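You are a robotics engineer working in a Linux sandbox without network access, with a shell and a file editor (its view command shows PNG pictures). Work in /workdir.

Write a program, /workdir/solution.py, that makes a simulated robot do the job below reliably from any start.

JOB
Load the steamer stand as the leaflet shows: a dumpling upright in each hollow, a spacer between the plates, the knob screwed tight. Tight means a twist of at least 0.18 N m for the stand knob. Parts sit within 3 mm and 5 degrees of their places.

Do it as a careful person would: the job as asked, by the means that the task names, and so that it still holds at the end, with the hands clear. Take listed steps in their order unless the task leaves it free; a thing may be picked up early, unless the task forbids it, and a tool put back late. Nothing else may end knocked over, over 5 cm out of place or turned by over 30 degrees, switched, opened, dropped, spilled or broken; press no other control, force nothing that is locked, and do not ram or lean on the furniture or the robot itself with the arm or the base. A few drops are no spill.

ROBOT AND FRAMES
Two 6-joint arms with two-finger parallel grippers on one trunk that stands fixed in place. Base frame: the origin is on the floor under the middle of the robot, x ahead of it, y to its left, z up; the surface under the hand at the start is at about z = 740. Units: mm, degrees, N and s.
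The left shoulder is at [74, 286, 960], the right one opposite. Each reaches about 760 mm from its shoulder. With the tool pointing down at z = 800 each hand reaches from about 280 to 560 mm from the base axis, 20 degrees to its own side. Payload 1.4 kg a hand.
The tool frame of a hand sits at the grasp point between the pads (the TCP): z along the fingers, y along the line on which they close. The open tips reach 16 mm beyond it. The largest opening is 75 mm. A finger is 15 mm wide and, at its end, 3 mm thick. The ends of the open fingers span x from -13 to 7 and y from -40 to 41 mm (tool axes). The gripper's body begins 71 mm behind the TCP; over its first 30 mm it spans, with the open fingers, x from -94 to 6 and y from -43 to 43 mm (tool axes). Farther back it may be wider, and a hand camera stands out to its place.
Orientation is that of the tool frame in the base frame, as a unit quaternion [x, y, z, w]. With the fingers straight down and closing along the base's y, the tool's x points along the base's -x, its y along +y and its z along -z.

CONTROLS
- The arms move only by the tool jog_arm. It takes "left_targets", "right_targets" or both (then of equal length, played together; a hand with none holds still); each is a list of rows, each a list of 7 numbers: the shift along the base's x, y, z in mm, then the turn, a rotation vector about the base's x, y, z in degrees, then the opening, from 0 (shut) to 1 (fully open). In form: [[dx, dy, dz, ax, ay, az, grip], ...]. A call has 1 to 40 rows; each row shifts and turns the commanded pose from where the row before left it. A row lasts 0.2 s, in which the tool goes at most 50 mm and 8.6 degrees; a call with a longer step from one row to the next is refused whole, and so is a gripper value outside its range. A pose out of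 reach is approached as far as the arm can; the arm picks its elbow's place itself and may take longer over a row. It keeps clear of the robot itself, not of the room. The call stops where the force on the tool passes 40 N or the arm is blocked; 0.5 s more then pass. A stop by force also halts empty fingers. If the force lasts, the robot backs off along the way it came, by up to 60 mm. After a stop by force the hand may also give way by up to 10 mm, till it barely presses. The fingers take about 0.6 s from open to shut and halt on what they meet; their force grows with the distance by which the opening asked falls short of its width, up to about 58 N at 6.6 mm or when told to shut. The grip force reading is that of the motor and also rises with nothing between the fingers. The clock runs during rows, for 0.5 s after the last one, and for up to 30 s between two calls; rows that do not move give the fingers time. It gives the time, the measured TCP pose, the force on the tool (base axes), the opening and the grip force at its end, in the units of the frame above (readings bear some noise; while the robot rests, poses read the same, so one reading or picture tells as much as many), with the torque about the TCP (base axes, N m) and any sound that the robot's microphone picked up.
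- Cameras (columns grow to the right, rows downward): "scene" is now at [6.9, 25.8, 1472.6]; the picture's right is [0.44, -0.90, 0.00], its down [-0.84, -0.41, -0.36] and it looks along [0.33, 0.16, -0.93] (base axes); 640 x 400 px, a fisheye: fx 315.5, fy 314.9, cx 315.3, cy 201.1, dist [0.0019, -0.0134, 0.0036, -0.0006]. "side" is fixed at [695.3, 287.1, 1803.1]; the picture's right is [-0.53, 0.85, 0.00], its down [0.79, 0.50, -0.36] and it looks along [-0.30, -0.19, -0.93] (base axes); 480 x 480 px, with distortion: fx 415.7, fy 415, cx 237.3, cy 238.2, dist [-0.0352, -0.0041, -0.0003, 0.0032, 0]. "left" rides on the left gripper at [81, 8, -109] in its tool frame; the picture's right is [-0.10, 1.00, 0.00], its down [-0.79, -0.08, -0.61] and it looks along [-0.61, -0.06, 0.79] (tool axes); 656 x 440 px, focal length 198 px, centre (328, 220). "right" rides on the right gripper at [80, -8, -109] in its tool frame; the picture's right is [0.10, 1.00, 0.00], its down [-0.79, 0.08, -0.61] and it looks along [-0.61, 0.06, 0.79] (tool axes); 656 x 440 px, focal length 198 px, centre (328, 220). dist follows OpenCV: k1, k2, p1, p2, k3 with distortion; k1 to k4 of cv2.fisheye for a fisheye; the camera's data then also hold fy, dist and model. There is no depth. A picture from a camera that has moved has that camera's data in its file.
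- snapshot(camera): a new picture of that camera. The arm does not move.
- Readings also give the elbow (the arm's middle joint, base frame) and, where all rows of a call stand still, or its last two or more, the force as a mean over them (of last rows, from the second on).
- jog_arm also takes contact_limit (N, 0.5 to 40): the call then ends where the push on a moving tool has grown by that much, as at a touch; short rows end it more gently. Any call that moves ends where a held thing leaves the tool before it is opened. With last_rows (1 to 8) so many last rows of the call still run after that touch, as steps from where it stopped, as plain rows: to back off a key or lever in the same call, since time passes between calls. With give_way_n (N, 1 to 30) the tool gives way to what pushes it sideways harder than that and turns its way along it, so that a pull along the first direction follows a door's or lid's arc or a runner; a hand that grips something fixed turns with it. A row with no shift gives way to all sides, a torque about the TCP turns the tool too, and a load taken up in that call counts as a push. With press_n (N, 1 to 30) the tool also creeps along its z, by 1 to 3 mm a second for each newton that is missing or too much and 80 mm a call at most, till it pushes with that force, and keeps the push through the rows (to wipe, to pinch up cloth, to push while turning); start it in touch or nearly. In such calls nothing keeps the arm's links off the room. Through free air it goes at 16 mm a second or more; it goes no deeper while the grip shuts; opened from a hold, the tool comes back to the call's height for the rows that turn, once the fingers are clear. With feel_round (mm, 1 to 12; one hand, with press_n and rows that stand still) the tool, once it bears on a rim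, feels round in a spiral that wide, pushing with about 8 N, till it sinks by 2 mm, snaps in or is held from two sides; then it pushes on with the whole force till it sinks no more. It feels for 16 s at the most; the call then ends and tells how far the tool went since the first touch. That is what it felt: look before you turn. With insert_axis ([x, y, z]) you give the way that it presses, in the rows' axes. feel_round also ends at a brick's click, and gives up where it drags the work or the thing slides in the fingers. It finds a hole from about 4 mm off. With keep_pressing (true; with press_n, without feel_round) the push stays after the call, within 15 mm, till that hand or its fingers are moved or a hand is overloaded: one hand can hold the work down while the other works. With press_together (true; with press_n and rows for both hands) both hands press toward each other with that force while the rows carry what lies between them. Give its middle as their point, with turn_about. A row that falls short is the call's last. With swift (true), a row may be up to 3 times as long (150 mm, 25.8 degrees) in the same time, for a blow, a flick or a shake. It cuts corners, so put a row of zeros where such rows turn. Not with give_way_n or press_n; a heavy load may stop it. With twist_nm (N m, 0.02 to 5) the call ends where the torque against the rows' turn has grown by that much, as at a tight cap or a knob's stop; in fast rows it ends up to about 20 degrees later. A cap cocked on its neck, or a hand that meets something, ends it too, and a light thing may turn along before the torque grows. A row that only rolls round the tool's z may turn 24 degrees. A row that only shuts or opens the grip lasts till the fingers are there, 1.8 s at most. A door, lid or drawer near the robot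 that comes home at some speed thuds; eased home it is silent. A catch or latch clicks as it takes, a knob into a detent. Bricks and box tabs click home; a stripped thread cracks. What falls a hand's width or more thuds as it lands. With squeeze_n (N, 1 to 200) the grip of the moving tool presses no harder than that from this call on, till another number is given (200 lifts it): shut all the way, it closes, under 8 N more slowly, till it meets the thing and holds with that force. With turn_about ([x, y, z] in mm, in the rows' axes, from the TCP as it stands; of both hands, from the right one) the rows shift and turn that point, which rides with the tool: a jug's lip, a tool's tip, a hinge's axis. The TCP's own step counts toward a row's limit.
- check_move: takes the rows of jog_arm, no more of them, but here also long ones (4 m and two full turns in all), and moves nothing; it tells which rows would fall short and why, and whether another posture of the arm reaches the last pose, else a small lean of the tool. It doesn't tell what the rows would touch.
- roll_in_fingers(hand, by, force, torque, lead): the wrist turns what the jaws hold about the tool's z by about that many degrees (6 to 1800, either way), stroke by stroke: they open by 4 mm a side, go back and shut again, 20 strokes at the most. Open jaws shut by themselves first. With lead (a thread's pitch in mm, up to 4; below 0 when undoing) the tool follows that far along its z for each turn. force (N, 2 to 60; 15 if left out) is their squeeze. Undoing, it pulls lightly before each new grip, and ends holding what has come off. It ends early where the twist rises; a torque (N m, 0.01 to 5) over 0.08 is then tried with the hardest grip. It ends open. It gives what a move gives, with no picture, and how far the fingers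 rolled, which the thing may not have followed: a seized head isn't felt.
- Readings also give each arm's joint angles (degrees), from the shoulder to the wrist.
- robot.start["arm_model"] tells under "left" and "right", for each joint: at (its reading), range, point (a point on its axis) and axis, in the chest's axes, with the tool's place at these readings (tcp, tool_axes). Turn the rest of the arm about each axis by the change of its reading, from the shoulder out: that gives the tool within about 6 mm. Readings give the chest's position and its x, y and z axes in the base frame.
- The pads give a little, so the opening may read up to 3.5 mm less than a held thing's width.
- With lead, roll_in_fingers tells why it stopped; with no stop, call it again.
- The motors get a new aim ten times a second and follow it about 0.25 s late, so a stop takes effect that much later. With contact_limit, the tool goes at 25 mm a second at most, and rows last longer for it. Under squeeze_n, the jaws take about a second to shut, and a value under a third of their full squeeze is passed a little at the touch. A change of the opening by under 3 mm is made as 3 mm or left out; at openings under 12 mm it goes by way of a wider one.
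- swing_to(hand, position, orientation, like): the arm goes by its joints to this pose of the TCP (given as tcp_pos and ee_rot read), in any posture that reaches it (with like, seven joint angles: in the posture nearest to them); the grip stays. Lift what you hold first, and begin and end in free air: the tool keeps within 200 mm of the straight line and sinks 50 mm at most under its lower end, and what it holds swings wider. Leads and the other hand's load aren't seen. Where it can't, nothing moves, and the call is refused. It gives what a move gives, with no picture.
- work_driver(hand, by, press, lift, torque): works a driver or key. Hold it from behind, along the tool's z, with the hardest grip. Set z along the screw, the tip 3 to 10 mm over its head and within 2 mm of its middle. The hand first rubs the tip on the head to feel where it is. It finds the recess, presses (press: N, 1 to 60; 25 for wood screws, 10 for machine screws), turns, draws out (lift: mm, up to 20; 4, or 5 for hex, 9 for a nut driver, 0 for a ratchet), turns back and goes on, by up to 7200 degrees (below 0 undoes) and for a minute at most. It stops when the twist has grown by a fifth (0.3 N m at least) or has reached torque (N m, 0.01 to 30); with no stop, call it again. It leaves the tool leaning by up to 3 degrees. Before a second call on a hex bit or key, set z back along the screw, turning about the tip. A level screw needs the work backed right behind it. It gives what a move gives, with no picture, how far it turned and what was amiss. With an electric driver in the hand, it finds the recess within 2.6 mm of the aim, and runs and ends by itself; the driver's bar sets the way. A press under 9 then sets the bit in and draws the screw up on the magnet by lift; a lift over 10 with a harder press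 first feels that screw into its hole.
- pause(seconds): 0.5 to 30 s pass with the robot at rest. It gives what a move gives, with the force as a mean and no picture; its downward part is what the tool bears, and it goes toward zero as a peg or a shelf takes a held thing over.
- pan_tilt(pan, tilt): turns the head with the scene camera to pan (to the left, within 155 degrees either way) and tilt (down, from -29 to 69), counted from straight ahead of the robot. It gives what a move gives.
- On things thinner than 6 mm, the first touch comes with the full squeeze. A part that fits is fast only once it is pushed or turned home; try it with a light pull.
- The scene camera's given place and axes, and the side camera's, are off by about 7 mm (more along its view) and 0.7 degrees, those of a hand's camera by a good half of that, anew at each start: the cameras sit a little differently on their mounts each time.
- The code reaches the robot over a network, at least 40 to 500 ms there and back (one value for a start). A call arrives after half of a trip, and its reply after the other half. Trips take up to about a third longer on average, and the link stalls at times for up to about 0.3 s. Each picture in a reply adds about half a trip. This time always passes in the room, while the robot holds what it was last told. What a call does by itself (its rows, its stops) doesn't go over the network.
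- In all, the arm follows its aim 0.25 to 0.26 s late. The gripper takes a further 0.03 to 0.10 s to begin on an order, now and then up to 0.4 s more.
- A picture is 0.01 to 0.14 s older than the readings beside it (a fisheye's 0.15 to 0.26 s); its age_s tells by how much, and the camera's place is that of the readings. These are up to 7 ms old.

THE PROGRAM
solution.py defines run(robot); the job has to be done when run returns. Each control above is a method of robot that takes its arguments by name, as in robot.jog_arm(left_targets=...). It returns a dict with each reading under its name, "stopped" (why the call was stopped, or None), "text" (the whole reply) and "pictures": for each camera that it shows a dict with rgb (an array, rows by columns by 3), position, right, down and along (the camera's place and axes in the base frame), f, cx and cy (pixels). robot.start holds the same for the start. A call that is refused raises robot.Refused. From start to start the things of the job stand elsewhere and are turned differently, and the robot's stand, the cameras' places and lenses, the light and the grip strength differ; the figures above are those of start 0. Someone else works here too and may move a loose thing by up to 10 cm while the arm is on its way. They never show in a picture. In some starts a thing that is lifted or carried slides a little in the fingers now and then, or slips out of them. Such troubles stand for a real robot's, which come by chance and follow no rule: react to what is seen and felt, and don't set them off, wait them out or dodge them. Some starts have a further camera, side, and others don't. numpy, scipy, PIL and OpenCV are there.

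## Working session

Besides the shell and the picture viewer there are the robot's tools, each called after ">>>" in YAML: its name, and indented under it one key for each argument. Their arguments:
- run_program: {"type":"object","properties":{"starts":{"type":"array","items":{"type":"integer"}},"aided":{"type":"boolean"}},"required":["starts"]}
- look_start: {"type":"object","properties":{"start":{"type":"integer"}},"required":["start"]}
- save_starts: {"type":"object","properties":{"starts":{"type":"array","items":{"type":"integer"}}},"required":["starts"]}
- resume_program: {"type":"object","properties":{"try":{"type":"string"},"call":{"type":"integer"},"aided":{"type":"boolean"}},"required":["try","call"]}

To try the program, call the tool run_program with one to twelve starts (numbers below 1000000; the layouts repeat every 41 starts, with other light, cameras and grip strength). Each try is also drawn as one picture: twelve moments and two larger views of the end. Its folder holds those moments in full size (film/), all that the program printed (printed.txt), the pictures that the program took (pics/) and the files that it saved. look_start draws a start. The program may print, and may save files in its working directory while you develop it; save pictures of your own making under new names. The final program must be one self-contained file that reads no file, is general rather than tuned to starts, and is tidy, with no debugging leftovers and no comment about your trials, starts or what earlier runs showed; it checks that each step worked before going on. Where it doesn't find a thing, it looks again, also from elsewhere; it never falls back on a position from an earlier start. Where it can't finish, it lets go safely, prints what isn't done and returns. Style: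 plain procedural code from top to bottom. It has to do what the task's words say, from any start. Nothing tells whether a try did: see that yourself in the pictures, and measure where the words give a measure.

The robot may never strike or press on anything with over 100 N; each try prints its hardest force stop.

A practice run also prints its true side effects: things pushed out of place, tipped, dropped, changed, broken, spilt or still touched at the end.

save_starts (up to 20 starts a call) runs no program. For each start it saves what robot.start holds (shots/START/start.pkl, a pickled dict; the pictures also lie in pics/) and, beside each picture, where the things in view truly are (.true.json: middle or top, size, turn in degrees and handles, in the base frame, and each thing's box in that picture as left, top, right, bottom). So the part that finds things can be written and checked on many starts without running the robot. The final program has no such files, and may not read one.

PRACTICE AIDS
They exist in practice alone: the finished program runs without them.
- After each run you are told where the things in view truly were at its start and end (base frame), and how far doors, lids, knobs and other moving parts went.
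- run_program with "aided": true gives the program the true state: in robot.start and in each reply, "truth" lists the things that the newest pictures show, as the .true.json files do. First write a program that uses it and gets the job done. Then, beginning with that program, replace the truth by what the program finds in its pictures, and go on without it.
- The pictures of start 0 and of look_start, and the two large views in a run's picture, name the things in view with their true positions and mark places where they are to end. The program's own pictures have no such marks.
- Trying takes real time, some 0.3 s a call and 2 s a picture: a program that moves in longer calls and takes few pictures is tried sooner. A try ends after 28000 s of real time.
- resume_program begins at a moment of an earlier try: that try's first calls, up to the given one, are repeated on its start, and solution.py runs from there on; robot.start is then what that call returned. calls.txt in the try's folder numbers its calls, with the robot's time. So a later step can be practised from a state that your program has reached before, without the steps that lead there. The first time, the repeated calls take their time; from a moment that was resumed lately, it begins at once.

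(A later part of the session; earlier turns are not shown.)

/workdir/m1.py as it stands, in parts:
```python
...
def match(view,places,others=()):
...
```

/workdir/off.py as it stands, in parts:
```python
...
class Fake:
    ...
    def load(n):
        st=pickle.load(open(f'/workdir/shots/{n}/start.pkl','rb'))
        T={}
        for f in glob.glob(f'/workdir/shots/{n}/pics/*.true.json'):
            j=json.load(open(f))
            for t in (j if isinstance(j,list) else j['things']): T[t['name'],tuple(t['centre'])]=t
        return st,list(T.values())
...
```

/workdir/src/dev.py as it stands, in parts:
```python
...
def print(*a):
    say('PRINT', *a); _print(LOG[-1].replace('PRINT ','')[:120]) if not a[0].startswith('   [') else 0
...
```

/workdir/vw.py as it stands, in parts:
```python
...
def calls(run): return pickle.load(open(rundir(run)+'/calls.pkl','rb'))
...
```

```bash
cd /workdir && cat pt.py; cat pe.py; cat lg.py; cat cl.py; ls runs | tail -15; cat src/dev.py
```

```text
"""pt.py KIND RUNS: outcome of threading by tilt"""
import sys,glob,re,collections
kind=sys.argv[1]; R=collections.defaultdict(list)
for d in sorted(sum([glob.glob(f'runs/{a}*') for a in sys.argv[2:]],[])):
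    try: L=open(d+'/log.txt').read().split('\n')
    except Exception: continue
    cur=None; n=0
    for l in L:
        m=re.search(r'FETCH (\w+) \[.*?\] (\w+) tilt (\S+)',l)
        if m: cur=[m[3],m[2][0],d[5:].replace('_start','/'),[],n] if m[1]==kind else None
        m=re.search(r'== stack (\d+)',l)
        if m:
            if cur and cur[3]: R[int(cur[0])].append('%s#%d:%s'%(cur[2],cur[4],','.join(cur[3])))
            cur=None; n=int(m[1])
        if cur:
            m=re.search(r'entered (\S+)',l)
            if m: cur[3].append('%.0f'%float(m[1]))
            if 'Trying again' in l: cur[3].append('!'+l.split('again: ')[1][4:40].replace(' ','_'))
for t in sorted(R):
    bad=[x for x in R[t] if '!' in x or ',' in x]
    print(t,len(R[t]),'bad',len(bad),' '.join(bad)[:900]); print('     good',' '.join(x for x in R[t] if x not in bad)[:330] if t>20 else '')
"""entries of plates at tilt 42: the two calls before the entry check"""
import sys,glob,re,pickle,numpy as np
from scipy.spatial.transform import Rotation as R
np.set_printoptions(precision=1,suppress=True,linewidth=220)
for d in sorted(sum([glob.glob(f'runs/{a}*') for a in sys.argv[1:]],[])):
    try: L=open(d+'/log.txt').read().split('\n')
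    except Exception: continue
    on=False
    for i,l in enumerate(L):
        if 'FETCH' in l: on='plate' in l and 'tilt 42' in l
        if on and ('entered' in l or 'has shifted' in l):
            on=False; n=int(re.match(r'\[(\d+)',l)[1]); C=pickle.load(open(d+'/calls.pkl','rb'))
            a,b,c=[C[k] for k in (n-3,n-2,n-1)]; h='left' if 'left_targets' in c[1] else 'right'
            J=lambda x:np.array(x[2][h+'_joint angles'])[[0,1,3,4,5,6]]; T=np.array(c[1][h+'_targets'])
            print(d[5:].replace('_start','/'),'BAD ' if 'shifted' in l else 'good',len(T),T[:,:6].sum(0),'first',T[0,:6],'dq',J(b)-J(a),J(c)-J(b),'f',c[2][h+'_finger_force'])
"""lg.py RUN A B : log lines between two calls"""
import sys,glob,re
for l in open(sorted(glob.glob(f'/workdir/runs/{sys.argv[1]}*'))[0]+'/log.txt'):
    m=re.match(r'\[(\d+) ',l)
    if m and int(sys.argv[2])<=int(m[1])<=int(sys.argv[3]) and (len(sys.argv)<5 or re.search(sys.argv[4],l)): print(re.sub(r'\s+',' ',l).replace('[ ','[')[:170])
"""cl.py RUN A B : the calls between two numbers"""
import sys,pickle,glob,numpy as np
C=pickle.load(open(sorted(glob.glob(f'/workdir/runs/{sys.argv[1]}*'))[0]+'/calls.pkl','rb'))
for n in range(int(sys.argv[2]),int(sys.argv[3])+1):
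    k,kw,r=C[n]
    if r=='refused': print(n,k,'refused');continue
    if k=='snapshot':
        T=[t for t in r.get('truth') or [] if 'dumpling' in t['name']]
        print(n,'snap',kw['camera'],[(np.round(t['centre'],1).tolist(),t.get('tilt')) for t in sorted(T,key=lambda t:np.linalg.norm(np.array(t['centre'])-P))[:1]]);continue
    if k!='jog_arm': print(n,k);continue
    h='left' if 'left_targets' in kw else 'right'; R=np.array(kw[h+'_targets']); P=np.array(r[h+'_tcp_pos'])
    print(n,h[0],len(R),'ask %.1f'%(R[-1,6]*75),kw.get('squeeze_n',''),'d',R[:,:3].sum(0).round(0),'t %.1f'%r['time'],P,'w',r[h+'_width'],'f',r[h+'_finger_force'],(r['stopped'] or '')[:40])
041_start58
041_start60
041_start63
042_start10
042_start4
042_start41
042_start42
042_start43
042_start46
042_start53
042_start55
042_start58
042_start59
042_start61
042_start63


# ---- development only
import pickle as _pk, time as _tm, traceback as _tb
np.set_printoptions(precision=2, suppress=True, linewidth=170)
CALLS = []; VIEWS = []
class Proxy:
    def __init__(s, robot):
        s.r = robot; s.start = robot.start; s.Refused = robot.Refused; s.truth = []; s.n = 0; s.base = 0; s.shots = 0; s.time = 0; s.last = robot.start
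        CALLS.append(('start', {}, robot.start))
    def __getattr__(s, name):
        def call(**kw):
            s.n += 1
            try: r = getattr(s.r, name)(**kw)
            except s.Refused as e:
                CALLS.append((name, {**kw, 'why': str(e)}, 'refused')); print('   [%d] refused %s' % (s.n, e)); raise
            s.time = r.get('time', s.time); s.last = r
            if name == 'snapshot': s.truth = r.get('truth') or []
            for p in (r.get('pictures') or {}).values(): p['shot'] = s.shots; s.shots += 1
            rr = dict(r)
            if rr.get('pictures'):
                rr['pictures'] = {c: {**p, 'rgb': None} for c, p in rr['pictures'].items()}
            CALLS.append((name, kw, rr))
            extra = [l for l in r['text'].split('\n') if not l.startswith(('left_', 'right_', 'chest', 'head', 'time', 'taken', 'left joints', 'right joints'))]
            if extra: print('   [%d] %s' % (s.n, ' / '.join(extra)[:400]))
            return r
        return call
def tag(view, name):
    VIEWS.append(dict(tag=name, call=W.robot.n, camera=view.camera, place=view.place, axes=view.axes, focal=view.focal, centre=view.centre,
        lens={k: v for k, v in view.lens.items() if k != 'rgb'}, shot=view.lens['shot'],
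        tool=view_tool_pose(W.arms[view.camera], view) if view.camera in HANDS else None, width=getattr(view, 'width', None)))
    return view
LOG = []; _print = print
def say(*a):
    LOG.append(' '.join(['[%d %.0fs]' % (W.robot.n + W.robot.base, W.robot.time)] + [str(x) for x in a]))
def print(*a):
    say('PRINT', *a); _print(LOG[-1].replace('PRINT ','')[:120]) if not a[0].startswith('   [') else 0
NAMES = {'stand': 'steamer stand', 'plate': 'steamer plate', 'spacer': 'brass spacer', 'knob': 'stand knob', 'dumpling': 'rice dumpling'}
def vs_truth(thing):
    """true base minus believed base, true tilt and yaw"""
    T = [t for t in W.robot.truth if t['name'] == NAMES[thing.kind]]
    if not T: return 'T none'
    D = [np.array(t['centre']) - (20 if thing.kind == 'dumpling' else HEIGHT[thing.kind] / 2) * thing.axes[:, 2] - thing.place for t in T]
    n = np.argmin(length(np.array(D)))
    return 'T %s tilt %s' % (np.round(D[n], 1), T[n].get('tilt'))
def truth(name):
    return [np.array(t['centre']) for t in W.robot.start.get('truth', []) if t['name'] == name]
def dev_run(robot, body):
    t = _tm.time(); c = _tm.process_time()
    try: body(Proxy(robot))
    except Exception: LOG.append(_tb.format_exc()); _print(_tb.format_exc()[-500:])
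    finally:
        if type(robot).__name__ != 'Replay':
            _pk.dump(CALLS, open('calls.pkl', 'wb')); _pk.dump(VIEWS, open('views.pkl', 'wb'))
            open('log.txt', 'w').write('\n'.join(LOG) + '\n')
        _print('real %.0f cpu %.0f' % (_tm.time() - t, _tm.process_time() - c))
_look = look
def look(arm):
    import inspect
    return tag(_look(arm), inspect.stack()[1].function)
note = say
def miss_of(arm, place, axes):
    p, a = tool_pose(arm); return np.r_[p - place, turn_of(a @ axes.T)]
class _P(_pk.Pickler):
    def persistent_id(s, o): return 'R' if o is Record else None
    def reducer_override(s, o):
        if isinstance(o, Record): return (Record, (), vars(o))
        return NotImplemented
class _U(_pk.Unpickler):
    def persistent_load(s, i): return Record
def checkpoint():
    if type(W.robot.r).__name__ == 'Replay': return
    d = {k: v for k, v in vars(W).items() if k != 'robot'}; d['map_looks'] = d['map_looks'].astype(np.uint8)
    keep = {n: a.view for n, a in W.arms.items()}
    for a in W.arms.values(): a.view = a.view and Record(camera=a.name, rgb=np.zeros((440, 656, 3), np.uint8)[..., :0], lens={}, focal=a.view.focal, centre=a.view.centre)
    with open('state_%02d_%d.pkl' % (len(stack()), W.robot.n + W.robot.base), 'wb') as f: _P(f, 4).dump(d)
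    for n, a in W.arms.items(): a.view = keep[n]
    say('== stack', len(stack()))
def load_state(robot, path):
    vars(W).clear(); vars(W).update(_U(open(path, 'rb')).load()); W.robot = robot; W.map_looks = W.map_looks.astype(np.float32)
    if robot is not None: robot.base = int(path.split('_')[-1][:-4])
    W.to_leaflet=W.walls[1][0]; W.gathered=getattr(W,'gathered',len(stack())>1)
    for a in W.arms.values(): a.slips=getattr(a,'slips',0)
    if not hasattr(W,'mirages'):
        W.mirages=[]
        for t in W.things: t.sure=True; t.tilt=None
        for a in W.arms.values(): a.pinch=0; a.shut=False
    for n,a in W.arms.items():
        if not hasattr(a,'bears'):
            a.bears=0.0; W.sightings[n]=[(q,w,gravity_torques(a,q)[0],p,x) for q,w,p,x in W.sightings[n]]
_head_view = head_view
def head_view(*a): return tag(_head_view(*a), 'head')
_wake = wake
def wake(robot): _wake(robot)
_run = run
```

```bash
cd /workdir && python pt.py plate 042 2>&1 | tail -50
```

```text
-20 11 bad 0 
     good 
-13 1 bad 0 
     good 
15 5 bad 0 
     good 
42 10 bad 5 042/4#7:!plate_has_shifted_in_the_fingers. 042/42#7:!plate_has_shifted_in_the_fingers. 042/46#7:!plate_has_shifted_in_the_fingers. 042/55#7:!plate_has_shifted_in_the_fingers. 042/59#7:!plate_has_shifted_in_the_fingers.
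     good 042/10#7:12 042/41#7:12 042/53#7:12 042/58#7:10 042/61#7:11
```

```bash
cd /workdir && python pe.py 042 041 040 039 038 037 2>&1 | tail -40; python pt.py plate 03 04 | cut -c1-400
```

```text
040/55 good 8 [ -0.1  -0.  -26.    2.    1.3   0.2] first [  0.1  -1.1 -10.3   0.6   1.3  -0.1] dq [ 0.  -1.5  6.  -7.4 -0.2  0.5] [ 0.3  1.   2.4 -3.3  0.5  0. ] f 32.3
040/59 good 8 [ -0.4  -1.3 -24.4   1.    1.6   1.3] first [ -0.6  -0.2 -10.    0.6   1.3   0.2] dq [-0.1 -2.2  6.7 -7.9 -0.2 -0.1] [ 0.3  1.   2.8 -4.   0.3  0.2] f 36.1
040/60 good 8 [  0.3  -0.5 -24.6   1.8   1.2   0.5] first [ 0.1 -1.  -8.2  0.7  1.2 -0.1] dq [-0.1 -2.   5.9 -7.  -0.7  0.7] [ 0.4  1.5  2.7 -4.   0.4  0.3] f 34.3
040/62 good 8 [  1.8   3.9 -25.2   2.4   0.8   0. ] first [ 1.1  0.6 -8.5  0.8  1.   0.1] dq [-0.2 -1.5  5.7 -7.  -0.6  0.7] [ 0.   1.   3.  -4.1  0.5 -0.2] f 38.5
040/63 good 8 [  1.7   2.9 -22.9   1.4   1.    0.8] first [ 0.5  0.7 -6.5  0.5  0.9  0.1] dq [ 0.1 -2.1  6.1 -7.2 -0.3  0.2] [ 0.   1.4  2.7 -3.8  0.   0. ] f 32.5
042/10 good 8 [ -0.3  -0.5 -25.7   2.2   1.   -0.8] first [ 0.4  0.  -9.1  0.7  1.1 -0.1] dq [-0.1 -1.8  6.2 -7.8 -0.3  0.5] [ 0.2  1.3  2.6 -3.5  0.2 -0.3] f 32.0
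042/4 BAD  8 [  1.4   2.3 -23.5   1.9   1.2  -0.3] first [ 1.2  0.6 -7.9  0.4  1.2  0.1] dq [-0.3 -2.1  6.1 -7.3 -0.4  0.2] [ 0.2  1.5  2.7 -4.1  0.4  0. ] f 30.2
042/41 good 8 [ -1.4  -0.5 -27.1   2.    0.8   0.3] first [  0.5   0.5 -10.3   1.2   0.8   0.3] dq [-0.2 -1.7  6.7 -8.2 -0.7  0.5] [ 0.5  1.2  2.5 -3.8  0.7  0.1] f 35.4
042/42 BAD  8 [  0.7   0.9 -27.3   1.6   1.3  -0.2] first [  0.6  -0.3 -10.    0.9   1.1  -0.1] dq [ 0.1 -1.8  6.2 -7.3  0.4 -0.1] [ 0.1  1.   2.7 -4.   0.6 -0.3] f 37.1
042/46 BAD  8 [ -0.4  -0.7 -25.6   1.1   1.8   0.9] first [ 1.2 -0.4 -7.7  0.4  1.   0.2] dq [-0.2 -1.8  6.3 -7.7 -0.9  0.1] [ 0.2  0.7  1.9 -3.3  0.2  0.3] f 31.5
042/53 good 8 [ -0.9  -1.1 -23.9   1.7   1.    0. ] first [-0.7 -0.7 -8.6  0.8  1.  -0.1] dq [-0.5 -2.1  6.4 -7.2 -0.4  0.3] [ 0.6  1.2  2.6 -3.8  0.4  0.4] f 32.4
042/55 BAD  8 [  0.4   0.1 -26.7   0.2   2.3   1.2] first [  0.3  -0.7 -12.5   0.4   1.7   0. ] dq [-0.1 -1.8  6.5 -8.  -0.5 -0.3] [ 0.   1.5  2.3 -3.5  0.   0.2] f 31.7
042/58 good 8 [ -1.3  -1.6 -22.9   1.7   0.9   0. ] first [ 0.6 -0.7 -5.4  0.9  0.4  0. ] dq [-0.3 -2.2  6.2 -7.1 -1.   0.3] [ 0.2  0.6  2.8 -3.5  0.1  0. ] f 34.2
042/59 BAD  8 [  1.1   1.2 -24.    0.4   1.6  -1.1] first [ 1.5 -0.7 -7.4  0.4  1.1 -0.4] dq [ 0.2 -1.8  5.9 -7.3  0.2  0.7] [-0.3  0.9  2.4 -4.5 -0.3 -0.6] f 34.0
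042/61 good 8 [ -1.9  -2.6 -27.    2.2   0.8   0. ] first [  0.3  -0.7 -11.5   1.3   1.    0.1] dq [-0.1 -1.4  6.1 -7.6 -0.5  0.4] [ 0.4  1.3  2.3 -3.6  0.4  0.5] f 33.5
-20 44 bad 1 040/41#1:!stand_is_not_where_it_was.
     good 
-13 1 bad 0 
     good 
15 12 bad 1 036/19#13:!left_arm_stopped_short:_stopped_in_r
     good 
42 25 bad 7 036/2#7:10,!stand_is_not_where_it_was. 040/58#6:!left_arm_stopped_short:_stopped_in_r 042/4#7:!plate_has_shifted_in_the_fingers. 042/42#7:!plate_has_shifted_in_the_fingers. 042/46#7:!plate_has_shifted_in_the_fingers. 042/55#7:!plate_has_shifted_in_the_fingers. 042/59#7:!plate_has_shifted_in_the_fingers.
     good 035/0#7:12 035/2#7:11 035/20#7:11 036/1#7:10 036/18#7:10 036/19#7:8 036/21#7:11 036/22#7:10 040/55#6:9 040/59#6:10 040/60#6:12 040/62#6:11 040/63#6:12 042/10#7:12 042/41#7:12 042/53#7:12 042/58#7:10 042/61#7:11
```

```bash
cd /workdir && grep -n "FETCH plate" runs/042_start42/log.txt; grep -n "FETCH plate" runs/042_start41/log.txt; grep -n "SHIFT" runs/042_start4[12]/log.txt
```

```text
65:[105 262s] FETCH plate [390.67 242.92 740.  ] left tilt -20 pick -21 cost 11.1
67:[109 271s] FETCH plate [392.07 243.62 740.  ] left tilt -20 pick 31 cost 10.9
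181:[255 593s] FETCH plate [574.09 366.44 740.  ] left tilt 42 pick 7 cost 10.8
183:[259 603s] FETCH plate [574.53 367.   740.  ] left tilt 42 pick -37 cost 11.3
36:[63 135s] FETCH plate [344.05 217.83 740.  ] left tilt -20 pick 17 cost 11.7
145:[208 409s] FETCH plate [516.4  317.89 740.  ] left tilt 42 pick -3 cost 11.0
147:[213 422s] FETCH plate [516.92 318.46 740.  ] left tilt 42 pick 27 cost 11.3
257:[359 675s] FETCH plate [379.14 471.81 740.  ] left tilt 15 pick 7 cost 10.5
259:[364 688s] FETCH plate [380.7  473.05 740.  ] left tilt 15 pick 1 cost 10.3
runs/042_start41/log.txt:21:[43 100s] SHIFT stand [473.07  23.42 740.  ] -> [310.  32. 740.] left tilt 30 -33.804502339554595 -50.0 cost 14.3
runs/042_start41/log.txt:343:[475 869s] SHIFT knob [ 627.33 -273.29  740.  ] -> [ 558. -224.  740.] right tilt 30 2.695170226051993 10.0 cost 18.6
runs/042_start42/log.txt:21:[43 125s] SHIFT stand [527.1   57.48 740.  ] -> [350.  64. 740.] left tilt 30 -27.438775919943577 -40.0 cost 17.6
runs/042_start42/log.txt:35:[63 167s] SHIFT spacer [ 686.53 -154.55  740.  ] -> [494.  64. 740.] right tilt 42 13.069571066310914 40.0 cost 14.1
runs/042_start42/log.txt:48:[84 213s] SHIFT spacer [714.86  39.73 740.  ] -> [542. 176. 740.] left tilt 54 -21.674796524028476 20.0 cost 24.7
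```

```bash
cd /workdir && for r in 040_start55 042_start55 042_start42; do echo "== $r"; n=$(grep -n "FETCH plate.*tilt 42" runs/$r/log.txt | tail -1 | cut -d: -f1); sed -n "$((n+1)),$((n+20))p" runs/$r/log.txt | sed 's/  */ /g; s/\[ /[/g' | cut -c1-170; done
```

```text
== 040_start55
[420 820s] spot plate True (array([617.85, 460.29, 740. ]), array([0.01, 0.18, 0. ]), 0) 1.00 0.90 23.00 doubt 0.52 T [2.2 1.7 0. ] tilt 0
[422 824s] down [-1.01 -0.25 -1.15] [-2.4 -0.4 0.8]
[426 828s] grip [1.12 -0.06 -0.34] 23.0 32.5
[426 828s] holes 17
[426 828s] in hand plate True [0.22 0.36] [-0.03 -0.01 -0.09] 23.0 32.5 T [2.2 1.7 0. ] tilt 0
[428 830s] holes 17
[428 830s] in hand plate True [-0.01 0.03] [-0.01 0.01 0. ] 23.0 32.6 T [2.5 1.1 1. ] tilt 0
[430 834s] holes 18
[430 834s] in hand plate True [-0.03 0.04] [0.07 -0.01 0.09] 23.0 32.6 T [-0.2 1.4 1.6] tilt 0
[430 834s] stack [1.26 -1.09 -0.94] 0.7 24 doubt 0.80 T [0.2 0.6 0.9] tilt 0
[432 837s] holes 17
[432 837s] in hand plate True [0.02 -0.08] [-0.05 -0. -0.03] 23.0 32.1 T [0.1 0.9 1.2] tilt 1
[434 841s] down [-0.26 1.43 -2.04] [2.3 -0.8 -1.3]
[436 845s] down [-0.1 1.4 -1.24] [1.2 0.1 -1.2]
[438 849s] down [-0.65 0.04 -0.27] [1. 0.1 -1.2]
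[440 851s] holes 16
[440 851s] in hand plate True [-0.02 0. ] [0.09 0.01 0. ] 23.0 32.3 T [0.3 1. 1.6] tilt 0
[440 851s] entered 8.6 [0. 0. 0.] [0.66 0.61 2.34 0.18 -0.35 0.17] [-0.2 0.6 0.2]
[442 856s] touch [-0.14 -0.1 0.66 -0.01 -0.12 0.01] [0.1 1. 0. ]
[446 862s] stack [-0.53 -0.46 -0.74] 0.2 17 doubt 1.00 T [0.7 1. 0.7] tilt 0
== 042_start55
[259 486s] spot plate True (array([619.35, 461.52, 740. ]), array([0.12, -0.13, 0. ]), 0) 1.00 0.99 23.00 doubt 0.47 T [0.6 0.5 0. ] tilt 0
[261 490s] down [-1.25 -0.23 -1.27] [-2.5 0.1 0.7]
[265 493s] grip [1.86 0.55 0.38] 22.8 31.8
[265 493s] holes 16
[265 493s] in hand plate True [0.1 -0.07] [0. 0.05 0.09] 22.8 31.8 T [0.4 -0. -0. ] tilt 0
[267 496s] holes 16
[267 496s] in hand plate True [0.16 0. ] [0. -0.01 0.01] 22.8 32.4 T [0.7 -0.3 -0.1] tilt 0
[269 502s] holes 16
[269 502s] in hand plate True [-0.06 0.07] [0.06 -0.03 0.12] 22.8 32.3 T [-0.4 -0.3 0.4] tilt 0
[269 502s] stack [0.46 -0.49 -0.23] 0.1 20 doubt 0.90 T [-0.6 -0.1 0.2] tilt 0
[271 504s] holes 17
[271 504s] in hand plate True [0.01 -0.05] [0.01 0.03 -0.06] 22.8 32.5 T [-0.4 0.1 0.1] tilt 1
[273 509s] down [-1.78 -0.11 -1.87] [1. -0.3 -1.6]
[275 512s] down [-0.63 1.41 -0.91] [1.3 -0.1 -1. ]
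[277 516s] down [0.14 0.27 0.19] [1.1 -1. -0.4]
[279 519s] holes 3
[279 519s] in hand plate False [0.39 1.62] [0.3 -0.63 -6.79] 21.8 31.7 T [-0.9 0. -0.1] tilt 7
[279 519s] PRINT Trying again: the plate has shifted in the fingers.
[279 519s] == stack 7
[282 523s] holes 4
== 042_start42
[263 610s] spot plate True (array([574.68, 366.92, 740. ]), array([0.15, -0.09, 0. ]), 0) 1.00 1.00 23.00 doubt 1.46 T [3.3 0.1 0. ] tilt 0
[265 615s] down [1.01 -1.14 0.07] [-1.7 -1.1 0.9]
[269 620s] grip [-0.6 -0.92 1.82] 23.0 38.1
[269 620s] holes 17
[269 620s] in hand plate True [1.02 0.37] [-0.14 -0.15 -0.02] 23.0 38.1 T [2.8 0.3 0. ] tilt 0
[271 623s] holes 18
[271 623s] in hand plate True [0.04 0. ] [0.07 0.03 0.01] 23.0 37.3 T [3.3 0.2 0.7] tilt 1
[273 628s] holes 17
[273 628s] in hand plate True [-0.03 0. ] [0. -0.04 -0.02] 23.0 37.9 T [1.4 -0.2 0.3] tilt 1
[273 628s] stack [0.44 -0.13 -0.46] 0.0 15 doubt 0.99 T [1.4 -0.5 0.5] tilt 0
[275 632s] holes 17
[275 632s] in hand plate True [0.01 -0.01] [0.01 0.03 -0.03] 23.0 37.7 T [1.4 -0.7 0.7] tilt 0
[277 637s] down [-1.77 -0.08 -1.14] [0.2 -0.6 -0.7]
[279 641s] down [0.14 1.03 -0.71] [1.1 -0.7 -0.8]
[281 644s] holes 3
[281 644s] in hand plate False [-6.4 -7.71] [1.24 4.07 12.61] 22.7 37.1 T [1. 0.1 1. ] tilt 8
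[281 644s] PRINT Trying again: the plate has shifted in the fingers.
[281 644s] == stack 7
[284 648s] holes 4
[284 648s] in hand plate False [-3.85 4.2 ] [-2.51 -2.42 15.31] 22.7 37.0 T [0.8 0.3 1.4] tilt 8
```

```bash
cd /workdir && sed -n 1,75p src/p4_things.py; grep -n "^def " src/p4_things.py
```

```text
# ---------------------------------------------------------------- shapes

# Every part is round. Its outline is given as (radius, height above its base).
PROFILES = {
    "stand": [(62, 2.6), (13.5, 15), (12, 22)],
    "rod": [(4, 0), (4, 168)],
    "plate": [(63, 0), (76, 11), (84, 11), (84, 12.2), (12, 12.2), (12, 28)],
    "spacer": [(11, 0), (11, 23), (10, 24)],
    "knob": [(11, 0), (11, 9), (14.7, 13), (14.7, 29), (12, 32)],
    "dumpling": [(12, 0), (15.8, 2.5), (18.2, 6.5), (19.2, 11.5), (18.8, 16), (16.8, 21.5), (12.8, 27), (7.5, 32), (3.2, 36), (1.5, 39)]}
HEIGHT = {kind: profile[-1][1] for kind, profile in PROFILES.items()}
RADIUS = {kind: max(r for r, _ in profile) for kind, profile in PROFILES.items()}
WAIST = {"stand": 2.6, "plate": 12.2, "spacer": 12.0, "knob": 21.0, "dumpling": 11.5}  # where each is widest
FALLEN = {"spacer": [90], "knob": [84, 180]}  # the leans at which these can lie; a dumpling can at almost any
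SMALL = {"spacer": 30, "knob": 20, "dumpling": 42}  # the parts that can fall over, and the lean from which they right themselves
DECK = 12.2
HOLLOWS = 50 * toward(45 + 90.0 * np.arange(4)) + 3 * UP
STEAM_HOLES = np.array([r * toward(90.0 * k + angle) + DECK * UP for k in range(4)
                        for r, angle in [(58, 0), (66, -5), (66, 5), (75, -9), (75, 0), (75, 9)]])
PLEATS, PLEATED, PLEAT_ANGLES = 11, 0.43, np.arange(66) * 360 / 66
PLEAT_POINTS = np.array([np.interp(z, [15, 21, 27, 33], [16.9, 14.7, 10.5, 5.2]) * toward(PLEAT_ANGLES) + z * UP for z in np.arange(13, 30, 2.0)])
COUNT = {"stand": 1, "plate": 3, "spacer": 2, "knob": 1, "dumpling": 12}
NEAR = 45.0  # distances beyond this are of no interest


def surface_points(kind, around):
    return np.array([r * toward(a) + z * UP for r, z in PROFILES[kind] for a in np.arange(around) * 360 / around])


def distance_table(kind):
    """Signed distance to a part's surface by radius and height, in half millimetres."""
    half = np.array(PROFILES[kind], np.float32)
    polygon = np.vstack([half, half[::-1] * np.float32([-1, 1])])
    return np.array([[-cv2.pointPolygonTest(polygon, (r, z), True) for z in np.arange(-NEAR, HEIGHT[kind] + NEAR, 0.5)]
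                     for r in np.arange(0, RADIUS[kind] + NEAR, 0.5)])


CLOUDS = {kind: surface_points(kind, 72) for kind in PROFILES}
DISTANCES = {kind: distance_table(kind) for kind in PROFILES}


def new_thing(kind, place, axes=None):
    """A part; it is done once it is in its place, and sure once it is known which way up it is."""
    return Record(kind=kind, place=np.array(place, float), axes=np.eye(3) if axes is None else axes,
                  done=False, sure=False, tilt=None)


def on_thing(thing, points):
    return thing.place + points @ thing.axes.T


def surface_distance(thing, points):
    local = (points - thing.place) @ thing.axes
    return map_coordinates(DISTANCES[thing.kind], [2 * length(local[..., :2]), 2 * (local[..., 2] + NEAR)], order=1, mode="nearest")


def lean_of(thing):
    return np.degrees(np.arccos(np.clip(thing.axes[2, 2], -1, 1)))


def waist_of(thing):
    return on_thing(thing, WAIST[thing.kind] * UP)


def support_height(kind, places):
    """The level that a part rests on at these places: the table, the tray's leaf or, if it is small, a plate."""
    level = TABLE + 4.0 * (plan_value(W.room_on_leaf, places) > 0)
    for plate in W.things:
        if plate.kind == "plate" and kind in SMALL:
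            off = length((places[..., None, :] - on_thing(plate, HOLLOWS))[..., :2]).min(-1)
            over = length((places - plate.place)[..., :2]) < RADIUS["plate"]
            level = np.maximum(level, over * (plate.place[2] + np.interp(off, [7, 22], [HOLLOWS[0, 2], DECK])))
    return level
28:def surface_points(kind, around):
32:def distance_table(kind):
44:def new_thing(kind, place, axes=None):
50:def on_thing(thing, points):
54:def surface_distance(thing, points):
59:def lean_of(thing):
63:def waist_of(thing):
67:def support_height(kind, places):
78:def resting(kind, place, axes=np.eye(3)):
84:def with_rod(things):
88:def hand_blocks(side, width):
102:def ramp(value, zero, one):
106:def classify(view):
120:def paint(mask, view, points, border):
126:def in_sight(view, others):
140:def outline(view, thing, count=80):
154:def moved(thing, change, pivot):
160:def pixel_slopes(view, points, freedom, pivot):
166:def fit_outline(view, thing, freedom, others=(), pivot=None):
198:def fit_holes(view, plate, freedom, others=(), search=6.0, yaws=np.arange(-45, 45, 1.0)):
228:def fit_pleats(view, dumpling, shifts, others=(), squash=np.eye(3)):
248:def square(half, step=0.75):
258:def resting_axes(kind, step):
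264:def identify(view, kind, place, others):
283:def edges_of(patch):
288:def filled_patch(points):
297:def dumpling_patterns():
318:def facing(view, place):
325:def edge_fields(view, patches):
334:def bare_floors(view, place):
345:def match_dumpling(view, waists):
356:def sight_dumpling(view, waist, reach):
364:def dumpling_from(sightings, waist, axis=None):
380:def scan_for_dumpling(view, plate, known):
391:def find_shapes(view, kind, middle, half, others=(), level=TABLE):
417:def plan_value(cells, points):
422:def distance_from(cells):
426:def largest_patch(cells):
431:def filled(polygon):
436:def head_view(pan=10, tilt=55):
445:def map_fixtures(view):
```

```bash
cd /workdir && ls bak | tail -8; ls runs/040_start55 | head -30; diff <(sed -n '/^def rows_for/,/^def hand_points/p' runs/040_start55/solution.py 2>/dev/null) <(sed -n '/^def rows_for/,/^def hand_points/p' solution.py) | head -80
```

```text
s022
s023
s024
s029
s034
s036
s041
s042
calls.pkl
calls.txt
film
film.png
log.txt
pics
printed.txt
solution.py
state_00_43.pkl
state_00_63.pkl
state_01_103.pkl
state_01_63.pkl
state_01_83.pkl
state_02_131.pkl
state_03_152.pkl
state_03_158.pkl
state_04_182.pkl
state_05_205.pkl
state_06_228.pkl
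state_06_260.pkl
state_06_387.pkl
state_08_446.pkl
state_09_466.pkl
state_09_486.pkl
state_10_527.pkl
state_10_538.pkl
state_10_567.pkl
state_10_691.pkl
state_10_740.pkl
state_10_787.pkl
0a1,949
> def rows_for(arm, aims):
>     """Rows of jog_arm and the command that they end on. The robot rounds them, so each makes up for the one before."""
>     rows, (place, axes, _) = [], forward(arm, arm.aim)
>     for goal, goal_axes in zip(*forward(arm, np.array(aims))[:2]):
>         shift, spin = (goal - place).round(1), turn_of(goal_axes @ axes.T).round(2)
>         place, axes = place + shift, turn(spin) @ axes
>         rows.append([*shift.tolist(), *spin.tolist(), float(arm.opening / JAW_SPAN)])
>     return rows, inverse(arm, place, axes)
> 
> 
> def send(arm, aims, **options):
>     """Play a list of commanded joint angles. A stop makes the measured poses of both arms their commanded ones."""
>     for first in range(0, len(aims), 40):
>         rows, aim = rows_for(arm, aims[first:first + 40])
>         try:
>             reply = W.robot.jog_arm(**{arm.name + "_targets": rows}, **options)
>         except W.robot.Refused as refusal:
>             raise Trouble(f"a move of the {arm.name} arm was refused: {refusal}")
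>         arm.aim = aim
>         for each in W.arms.values():
>             read_arm(each, reply)
>             each.aim = each.q if reply["stopped"] else each.aim
>         if reply["stopped"]:
>             arm.slips += "left the tool" in reply["stopped"]
>             raise Trouble(f"the {arm.name} arm stopped short: {reply['stopped']}")
>         if "out of reach" in reply["text"]:
>             arm.aim = arm.q
>             with suppress(W.robot.Refused):  # rows count from the commanded pose, so that has to be known again
>                 W.robot.swing_to(hand=arm.name, position=reply[arm.name + "_tcp_pos"],
>                                  orientation=reply[arm.name + "_ee_rot"], like=np.insert(arm.q, 2, 0).tolist())
>             raise Trouble(f"the {arm.name} arm has come to the end of its reach")
>         if "leant on" in reply["text"]:
>             raise Trouble(f"the {arm.name} arm has brushed against something")
> 
> 
> def trailing_terms(arm, q, way):
>     own, borne = gravity_torques(arm, q)
>     return np.stack([way + 0 * own, way * abs(own + borne), 1 + 0 * own, own, borne], -1)
> 
> 
> def trailing(arm, q, way):
>     """How far the command has to lead the joints while they move this way (-1 to 1)."""
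>     return (trailing_terms(arm, q, way) * arm.trailing).sum(-1)
> 
> 
> def learn_trailing(arm, way):
>     """Refine the model of the joints that have just moved (way is 0 for the others), unless something held them back."""
>     terms = trailing_terms(arm, arm.q, way)
>     gains = np.einsum("nij,nj->ni", arm.trailing_doubt, terms)
>     spreads, surprises = (gains * terms).sum(1) + 0.04, arm.aim - arm.q - trailing(arm, arm.q, way)
>     held_back = (way != 0) & (surprises ** 2 > 25 * spreads)
>     if held_back.any(): note("HELD BACK", surprises, way)
>     for n in np.flatnonzero(way * (not held_back.any())):
>         arm.trailing[n] += gains[n] / spreads[n] * np.clip(surprises[n], -2 * spreads[n] ** 0.5, 2 * spreads[n] ** 0.5)
>         arm.trailing_doubt[n] -= np.outer(gains[n], gains[n]) / spreads[n]
>     arm.trailing_doubt[:, 2, 2] += 0.0005 * (way != 0) + 0.005 * held_back
> 
> 
> def follow(arm, path, pace=1.0, free=True):
>     """Go along a dense path of motor angles, leading each joint by its friction."""
>     path = np.vstack([arm.q, path])
>     places, axes, _ = forward(arm, path)
>     effort = np.maximum.reduce([length(np.diff(places, axis=0)) / 36,
>                                 length(turn_of(axes[1:] @ axes[:-1].transpose(0, 2, 1))) / 5.5,
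>                                 abs(np.diff(path, axis=0)).max(1) / 9])
>     progress = np.r_[0, np.cumsum(effort / pace + 1e-6)]
>     count = int(np.ceil(1.2 * progress[-1])) + 1
>     eased = progress[-1] * np.interp(np.arange(1, count + 1) / count, [0, 0.1, 0.8, 1], [0, 0.06, 0.88, 1])
>     goals = np.stack([np.interp(eased, progress, joint) for joint in path.T], 1)
>     steps = np.diff(np.vstack([arm.q, goals]), axis=0)
>     middle = trailing(arm, arm.q, 0)
>     way = np.clip((arm.aim - arm.q - middle) / (trailing(arm, arm.q, 1) - middle), -1, 1)
>     ways = []
>     for step in steps:
>         way = np.clip(way + step / 0.08, -1, 1)
>         ways.append(way)
>     aims = np.clip(goals + trailing(arm, goals, np.array(ways)), arm.low + 0.3, arm.high - 0.3)
>     send(arm, within_row_limits(arm, np.vstack([aims, aims[-1]])))
>     if free:
```

```bash
cd /workdir && cat > pe2.py <<'EOF'
import sys,pickle,numpy as np
np.set_printoptions(precision=1,suppress=True,linewidth=220)
for run,n in [('040_start55',440),('042_start55',279),('042_start42',281),('042_start41',None)]:
    if n is None: continue
    C=pickle.load(open(f'runs/{run}/calls.pkl','rb'))
    k,kw,r=C[n-1]
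    print(run,k,{a:b for a,b in kw.items() if 'targets' not in a}); print(np.array(kw['left_targets'])[:,:7].round(2).tolist()); print(r['text'][:900].replace('\n',' | '))
    for m in range(n-16,n):
        k,kw,r=C[m]
        if k=='jog_arm': print(m,len(kw.get('left_targets',[])),kw.get('squeeze_n',''),r['left_width'],r['left_finger_force'],end=' ; ')
    print()
EOF
python pe2.py 2>&1 | tail -20
```

```text
040_start55 jog_arm {}
[[0.14, -1.05, -10.26, 0.64, 1.32, -0.11, 0.0], [-0.03, 0.33, -3.74, 0.38, 0.13, 0.11, 0.0], [0.03, 0.33, -2.84, 0.35, -0.05, 0.11, 0.0], [0.04, 0.35, -2.83, 0.36, -0.08, 0.12, 0.0], [-0.1, 0.08, -2.75, 0.16, -0.02, 0.01, 0.0], [-0.13, -0.05, -2.18, 0.06, 0.01, -0.04, 0.0], [-0.09, -0.03, -1.39, 0.04, 0.0, -0.03, 0.0], [0.0, 0.0, 0.0, 0.0, 0.0, 0.0, 0.0]]
time: 850.8 | left_tcp_pos: [396.3, 167.7, 935.4] | left_ee_rot: [0.243, 0.897, -0.109, 0.352] | left_contact_force: [-0.2, 0.6, 0.2] | left_torque: [-0.03, 0.04, -0.03] | left_width: 23.0 | left_finger_force: 32.3 | left_joint angles: [18.0, -5.8, 0.0, 128.4, 15.1, 80.2, -8.5] | left_elbow: [54.0, 302.0, 1223.0] | right_tcp_pos: [192.4, -537.7, 1071.7] | right_ee_rot: [0.483, 0.834, -0.139, 0.228] | right_contact_force: [-0.7, -0.7, -0.2] | right_torque: [0.0, 0.03, 0.01] | right_width: 50.3 | right_finger_force: 0.1 | right_joint angles: [-60.5, -15.6, 0.0, 99.4, 65.2, 90.5, -0.6] | right_elbow: [34.8, -255.9, 1214.1] | left joints allow a turn about the tool's z of: [110.0, -130.0] | chest position: [0.0, 0.1, 960.0] | chest axes: [[1.0, 0.0, 0.0], [0.0, 1.0, 0.0], [0.0, 0.0, 1.0]] | head pan, tilt: [34.9, 61.9]
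424 5 40 23.0 32.0 ; 425 1  23.0 32.5 ; 427 8  23.0 32.6 ; 429 14  23.0 32.6 ; 431 8  23.0 32.1 ; 433 5  23.0 32.3 ; 434 8  23.0 32.1 ; 435 5  23.0 32.5 ; 436 8  23.0 32.2 ; 437 5  23.0 32.0 ; 438 7  23.0 32.5 ; 439 8  23.0 32.3 ; 
042_start55 jog_arm {}
[[0.3, -0.7, -12.5, 0.43, 1.7, 0.02, 0.0], [0.0, 0.1, -2.7, -0.02, 0.16, 0.18, 0.0], [0.0, 0.2, -2.6, -0.03, 0.13, 0.21, 0.0], [0.0, 0.1, -2.7, -0.05, 0.1, 0.23, 0.0], [0.1, 0.2, -2.7, -0.05, 0.1, 0.22, 0.0], [-0.0, 0.1, -2.1, -0.04, 0.08, 0.19, 0.0], [-0.0, 0.1, -1.4, -0.02, 0.05, 0.11, 0.0], [-0.0, 0.0, 0.0, -0.0, 0.0, 0.0, 0.0]]
time: 518.8 | left_tcp_pos: [405.4, 175.3, 932.1] | left_ee_rot: [0.246, 0.896, -0.113, 0.351] | left_contact_force: [-0.1, 0.7, 0.1] | left_torque: [0.04, 0.02, 0.02] | left_width: 21.8 | left_finger_force: 31.7 | left_joint angles: [15.7, -4.0, 0.0, 127.6, 14.5, 78.1, -10.4] | left_elbow: [61.1, 300.1, 1223.0] | right_tcp_pos: [193.2, -537.0, 1072.7] | right_ee_rot: [0.489, 0.83, -0.137, 0.232] | right_contact_force: [0.3, 0.1, 0.6] | right_torque: [-0.02, -0.04, 0.03] | right_width: 44.3 | right_finger_force: 0.1 | right_joint angles: [-60.5, -15.8, 0.0, 99.4, 65.1, 90.3, 0.4] | right_elbow: [34.2, -254.9, 1213.9] | left joints allow a turn about the tool's z of: [110.0, -130.0] | chest position: [0.0, 0.1, 960.0] | chest axes: [[1.0, 0.0, 0.0], [0.0, 1.0, 0.0], [0.0, 0.0, 1.0]] | head pan, tilt: [10.1, 55.0]
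263 5 40 22.8 32.0 ; 264 1  22.8 31.8 ; 266 8  22.8 32.4 ; 268 23  22.8 32.3 ; 270 6  22.8 32.5 ; 272 5  22.8 32.2 ; 273 8  22.8 32.3 ; 274 5  22.8 32.3 ; 275 8  22.8 31.8 ; 276 5  22.8 31.5 ; 277 8  22.8 32.3 ; 278 8  21.8 31.7 ; 
042_start42 jog_arm {}
[[0.6, -0.3, -10.0, 0.9, 1.1, -0.11, 0.0], [0.0, 0.3, -5.4, 0.43, 0.29, -0.06, 0.0], [0.0, 0.2, -2.8, 0.12, -0.04, -0.07, 0.0], [0.1, 0.3, -2.7, 0.06, -0.04, -0.02, 0.0], [-0.0, 0.2, -2.8, 0.02, -0.02, 0.02, 0.0], [-0.0, 0.1, -2.2, 0.02, -0.01, 0.01, 0.0], [-0.0, 0.1, -1.4, 0.02, -0.01, 0.01, 0.0], [-0.0, 0.0, 0.0, -0.0, -0.0, -0.0, 0.0]]
time: 643.6 | left_tcp_pos: [344.2, 56.5, 940.9] | left_ee_rot: [0.223, 0.897, -0.112, 0.365] | left_contact_force: [-0.5, 0.5, -1.1] | left_torque: [-0.01, 0.02, 0.0] | left_width: 22.7 | left_finger_force: 37.1 | left_joint angles: [43.0, -4.7, 0.0, 127.1, 13.4, 98.4, 11.6] | left_elbow: [59.0, 300.9, 1223.0] | right_tcp_pos: [195.4, -536.0, 1073.6] | right_ee_rot: [0.482, 0.834, -0.133, 0.233] | right_contact_force: [-0.3, 1.1, -0.4] | right_torque: [-0.02, -0.04, -0.05] | right_width: 44.0 | right_finger_force: 0.0 | right_joint angles: [-60.3, -15.6, 0.0, 98.9, 65.5, 89.7, -0.2] | right_elbow: [35.1, -255.9, 1214.0] | left joints allow a turn about the tool's z of: [130.0, -110.0] | chest position: [-0.0, -0.1, 959.7] | chest axes: [[1.0, 0.0, 0.0], [0.0, 1.0, 0.0], [0.0, 0.0, 1.0]] | head pan, tilt: [10.0, 55.1]
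265 6  37.8 0.2 ; 266 1  37.8 0.0 ; 267 5 40 23.0 38.0 ; 268 1  23.0 38.1 ; 270 8  23.0 37.3 ; 272 14  23.0 37.9 ; 274 8  23.0 37.7 ; 276 4  23.0 37.4 ; 277 7  23.0 37.5 ; 278 5  23.0 37.8 ; 279 7  23.0 37.4 ; 280 8  22.7 37.1 ; 
```

```bash
cd /workdir && cat > pe3.py <<'EOF'
import sys,glob,re,pickle,numpy as np
np.set_printoptions(precision=1,suppress=True,linewidth=220)
for d in sorted(sum([glob.glob(f'runs/{a}*') for a in sys.argv[1:]],[])):
    try: L=open(d+'/log.txt').read().split('\n')
    except Exception: continue
    on=False
    for i,l in enumerate(L):
        if 'FETCH' in l: on='plate' in l and 'tilt 42' in l
        if on and ('entered' in l or 'has shifted' in l):
            on=False; n=int(re.match(r'\[(\d+)',l)[1]); C=pickle.load(open(d+'/calls.pkl','rb'))
            h='left' if 'left_targets' in C[n-1][1] else 'right'; foot=np.array([60,300 if h=='left' else -300,0])
            out=[]
            S=None
            for k in range(n,n-40,-1):
                T=C[k][2].get('truth') or []
                s=[t for t in T if t['name']=='steamer stand']
                if s: S=np.array(s[0]['centre']); break
            for k in (n-3,n-2,n-1,n):
                T=[t for t in C[k][2].get('truth') or [] if t['name']=='steamer plate']
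                if not T or S is None: out.append(None); continue
                t=max(T,key=lambda t:t['centre'][2]); v=np.array(t['centre'])-S; u=(S-foot)*[1,1,0]; u/=np.linalg.norm(u)
                out.append('%5.1f %5.1f z%.1f t%d'%(v@u,v@np.cross([0,0,1],u),t['centre'][2]-14-908,t.get('tilt') or 0))
            print(d[5:].replace('_start','/'),'BAD ' if 'shifted' in l else 'good',out)
EOF
python pe3.py 042 040 036 2>&1 | tail -30
```

```text
036/1 good ['  1.4  -0.1 z19.0 t3', '  1.4  -0.1 z5.0 t0', '  1.4  -0.1 z-10.0 t0', '  1.4  -0.1 z-10.0 t0']
036/18 good [' -0.5  -1.3 z19.0 t3', ' -0.5  -1.3 z6.0 t0', '  0.4  -0.9 z-9.0 t1', '  0.4  -0.9 z-9.0 t1']
036/19 good ['  2.2   0.1 z19.0 t3', '  1.4  -0.4 z7.0 t0', '  0.5  -0.9 z-8.0 t0', '  0.5  -0.9 z-8.0 t0']
036/2 good ['  0.8  -0.6 z20.0 t2', '  1.3   1.5 z6.0 t0', '  0.6   0.8 z-9.0 t1', '  0.6   0.8 z-9.0 t1']
036/21 good ['  1.4   1.7 z19.0 t3', '  0.9   0.4 z5.0 t0', ' -0.4   0.9 z-11.0 t0', ' -0.4   0.9 z-11.0 t0']
036/22 good ['  0.1  -2.2 z20.0 t2', ' -0.9  -0.5 z6.0 t0', ' -0.5   0.9 z-9.0 t0', ' -0.5   0.9 z-9.0 t0']
040/55 good ['  1.3  -0.6 z19.0 t3', '  0.4  -0.9 z6.0 t0', '  0.9   0.4 z-7.0 t0', '  0.9   0.4 z-7.0 t0']
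040/59 good ['  0.4  -0.9 z19.0 t3', '  0.0   0.0 z5.0 t0', '  0.0   0.0 z-9.0 t1', '  0.0   0.0 z-10.0 t0']
040/60 good ['  0.9   0.5 z17.0 t3', '  0.5  -0.9 z5.0 t0', '  1.4  -0.4 z-12.0 t0', '  1.4  -0.4 z-12.0 t0']
040/62 good ['  0.0   0.0 z18.0 t3', '  0.8  -1.8 z5.0 t0', '  0.4  -0.9 z-11.0 t0', '  0.4  -0.9 z-11.0 t0']
040/63 good ['  0.9   0.5 z18.0 t3', '  0.5  -0.9 z4.0 t0', '  1.4  -0.4 z-11.0 t0', '  1.4  -0.4 z-11.0 t0']
042/10 good ['  1.3  -0.6 z19.0 t3', '  2.2  -0.2 z6.0 t0', '  1.3  -0.6 z-10.0 t0', '  1.3  -0.6 z-10.0 t0']
042/4 BAD  ['  1.0   0.2 z19.0 t3', '  1.2  -0.8 z5.0 t0', '  2.0   0.4 z-10.0 t10', '  2.0   0.4 z-10.0 t10']
042/41 good ['  0.1  -1.4 z18.0 t3', ' -0.6  -2.1 z3.0 t0', '  0.0   0.0 z-12.0 t0', '  0.0   0.0 z-12.0 t0']
042/42 BAD  ['  3.3  -2.5 z19.0 t3', '  1.9  -2.3 z5.0 t0', '  1.4  -0.1 z-8.0 t8', '  1.4  -0.1 z-9.0 t8']
042/46 BAD  ['  1.9   0.6 z19.0 t3', '  1.3  -0.6 z5.0 t0', '  3.5  -1.0 z-3.0 t7', '  3.5  -1.0 z-3.0 t7']
042/53 good ['  0.0   0.0 z19.0 t3', ' -0.5   0.8 z4.0 t0', ' -0.5   0.8 z-11.0 t0', ' -0.5   0.8 z-11.0 t0']
042/55 BAD  ['  0.3  -0.9 z18.0 t3', '  0.3  -0.9 z4.0 t0', '  0.3  -0.9 z-11.0 t7', '  0.3  -0.9 z-11.0 t7']
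042/58 good ['  0.9   0.5 z18.0 t3', '  0.5  -0.9 z3.0 t0', '  0.9   0.5 z-9.0 t0', '  0.9   0.5 z-9.0 t0']
042/59 BAD  ['  0.0   0.0 z18.0 t3', '  1.3  -0.5 z6.0 t0', '  4.5  -0.1 z-3.0 t10', '  4.5  -0.1 z-3.0 t10']
042/61 good [' -1.4  -0.0 z19.0 t3', ' -0.7  -0.7 z5.0 t0', '  0.0   0.0 z-10.0 t0', '  0.0   0.0 z-10.0 t0']
```

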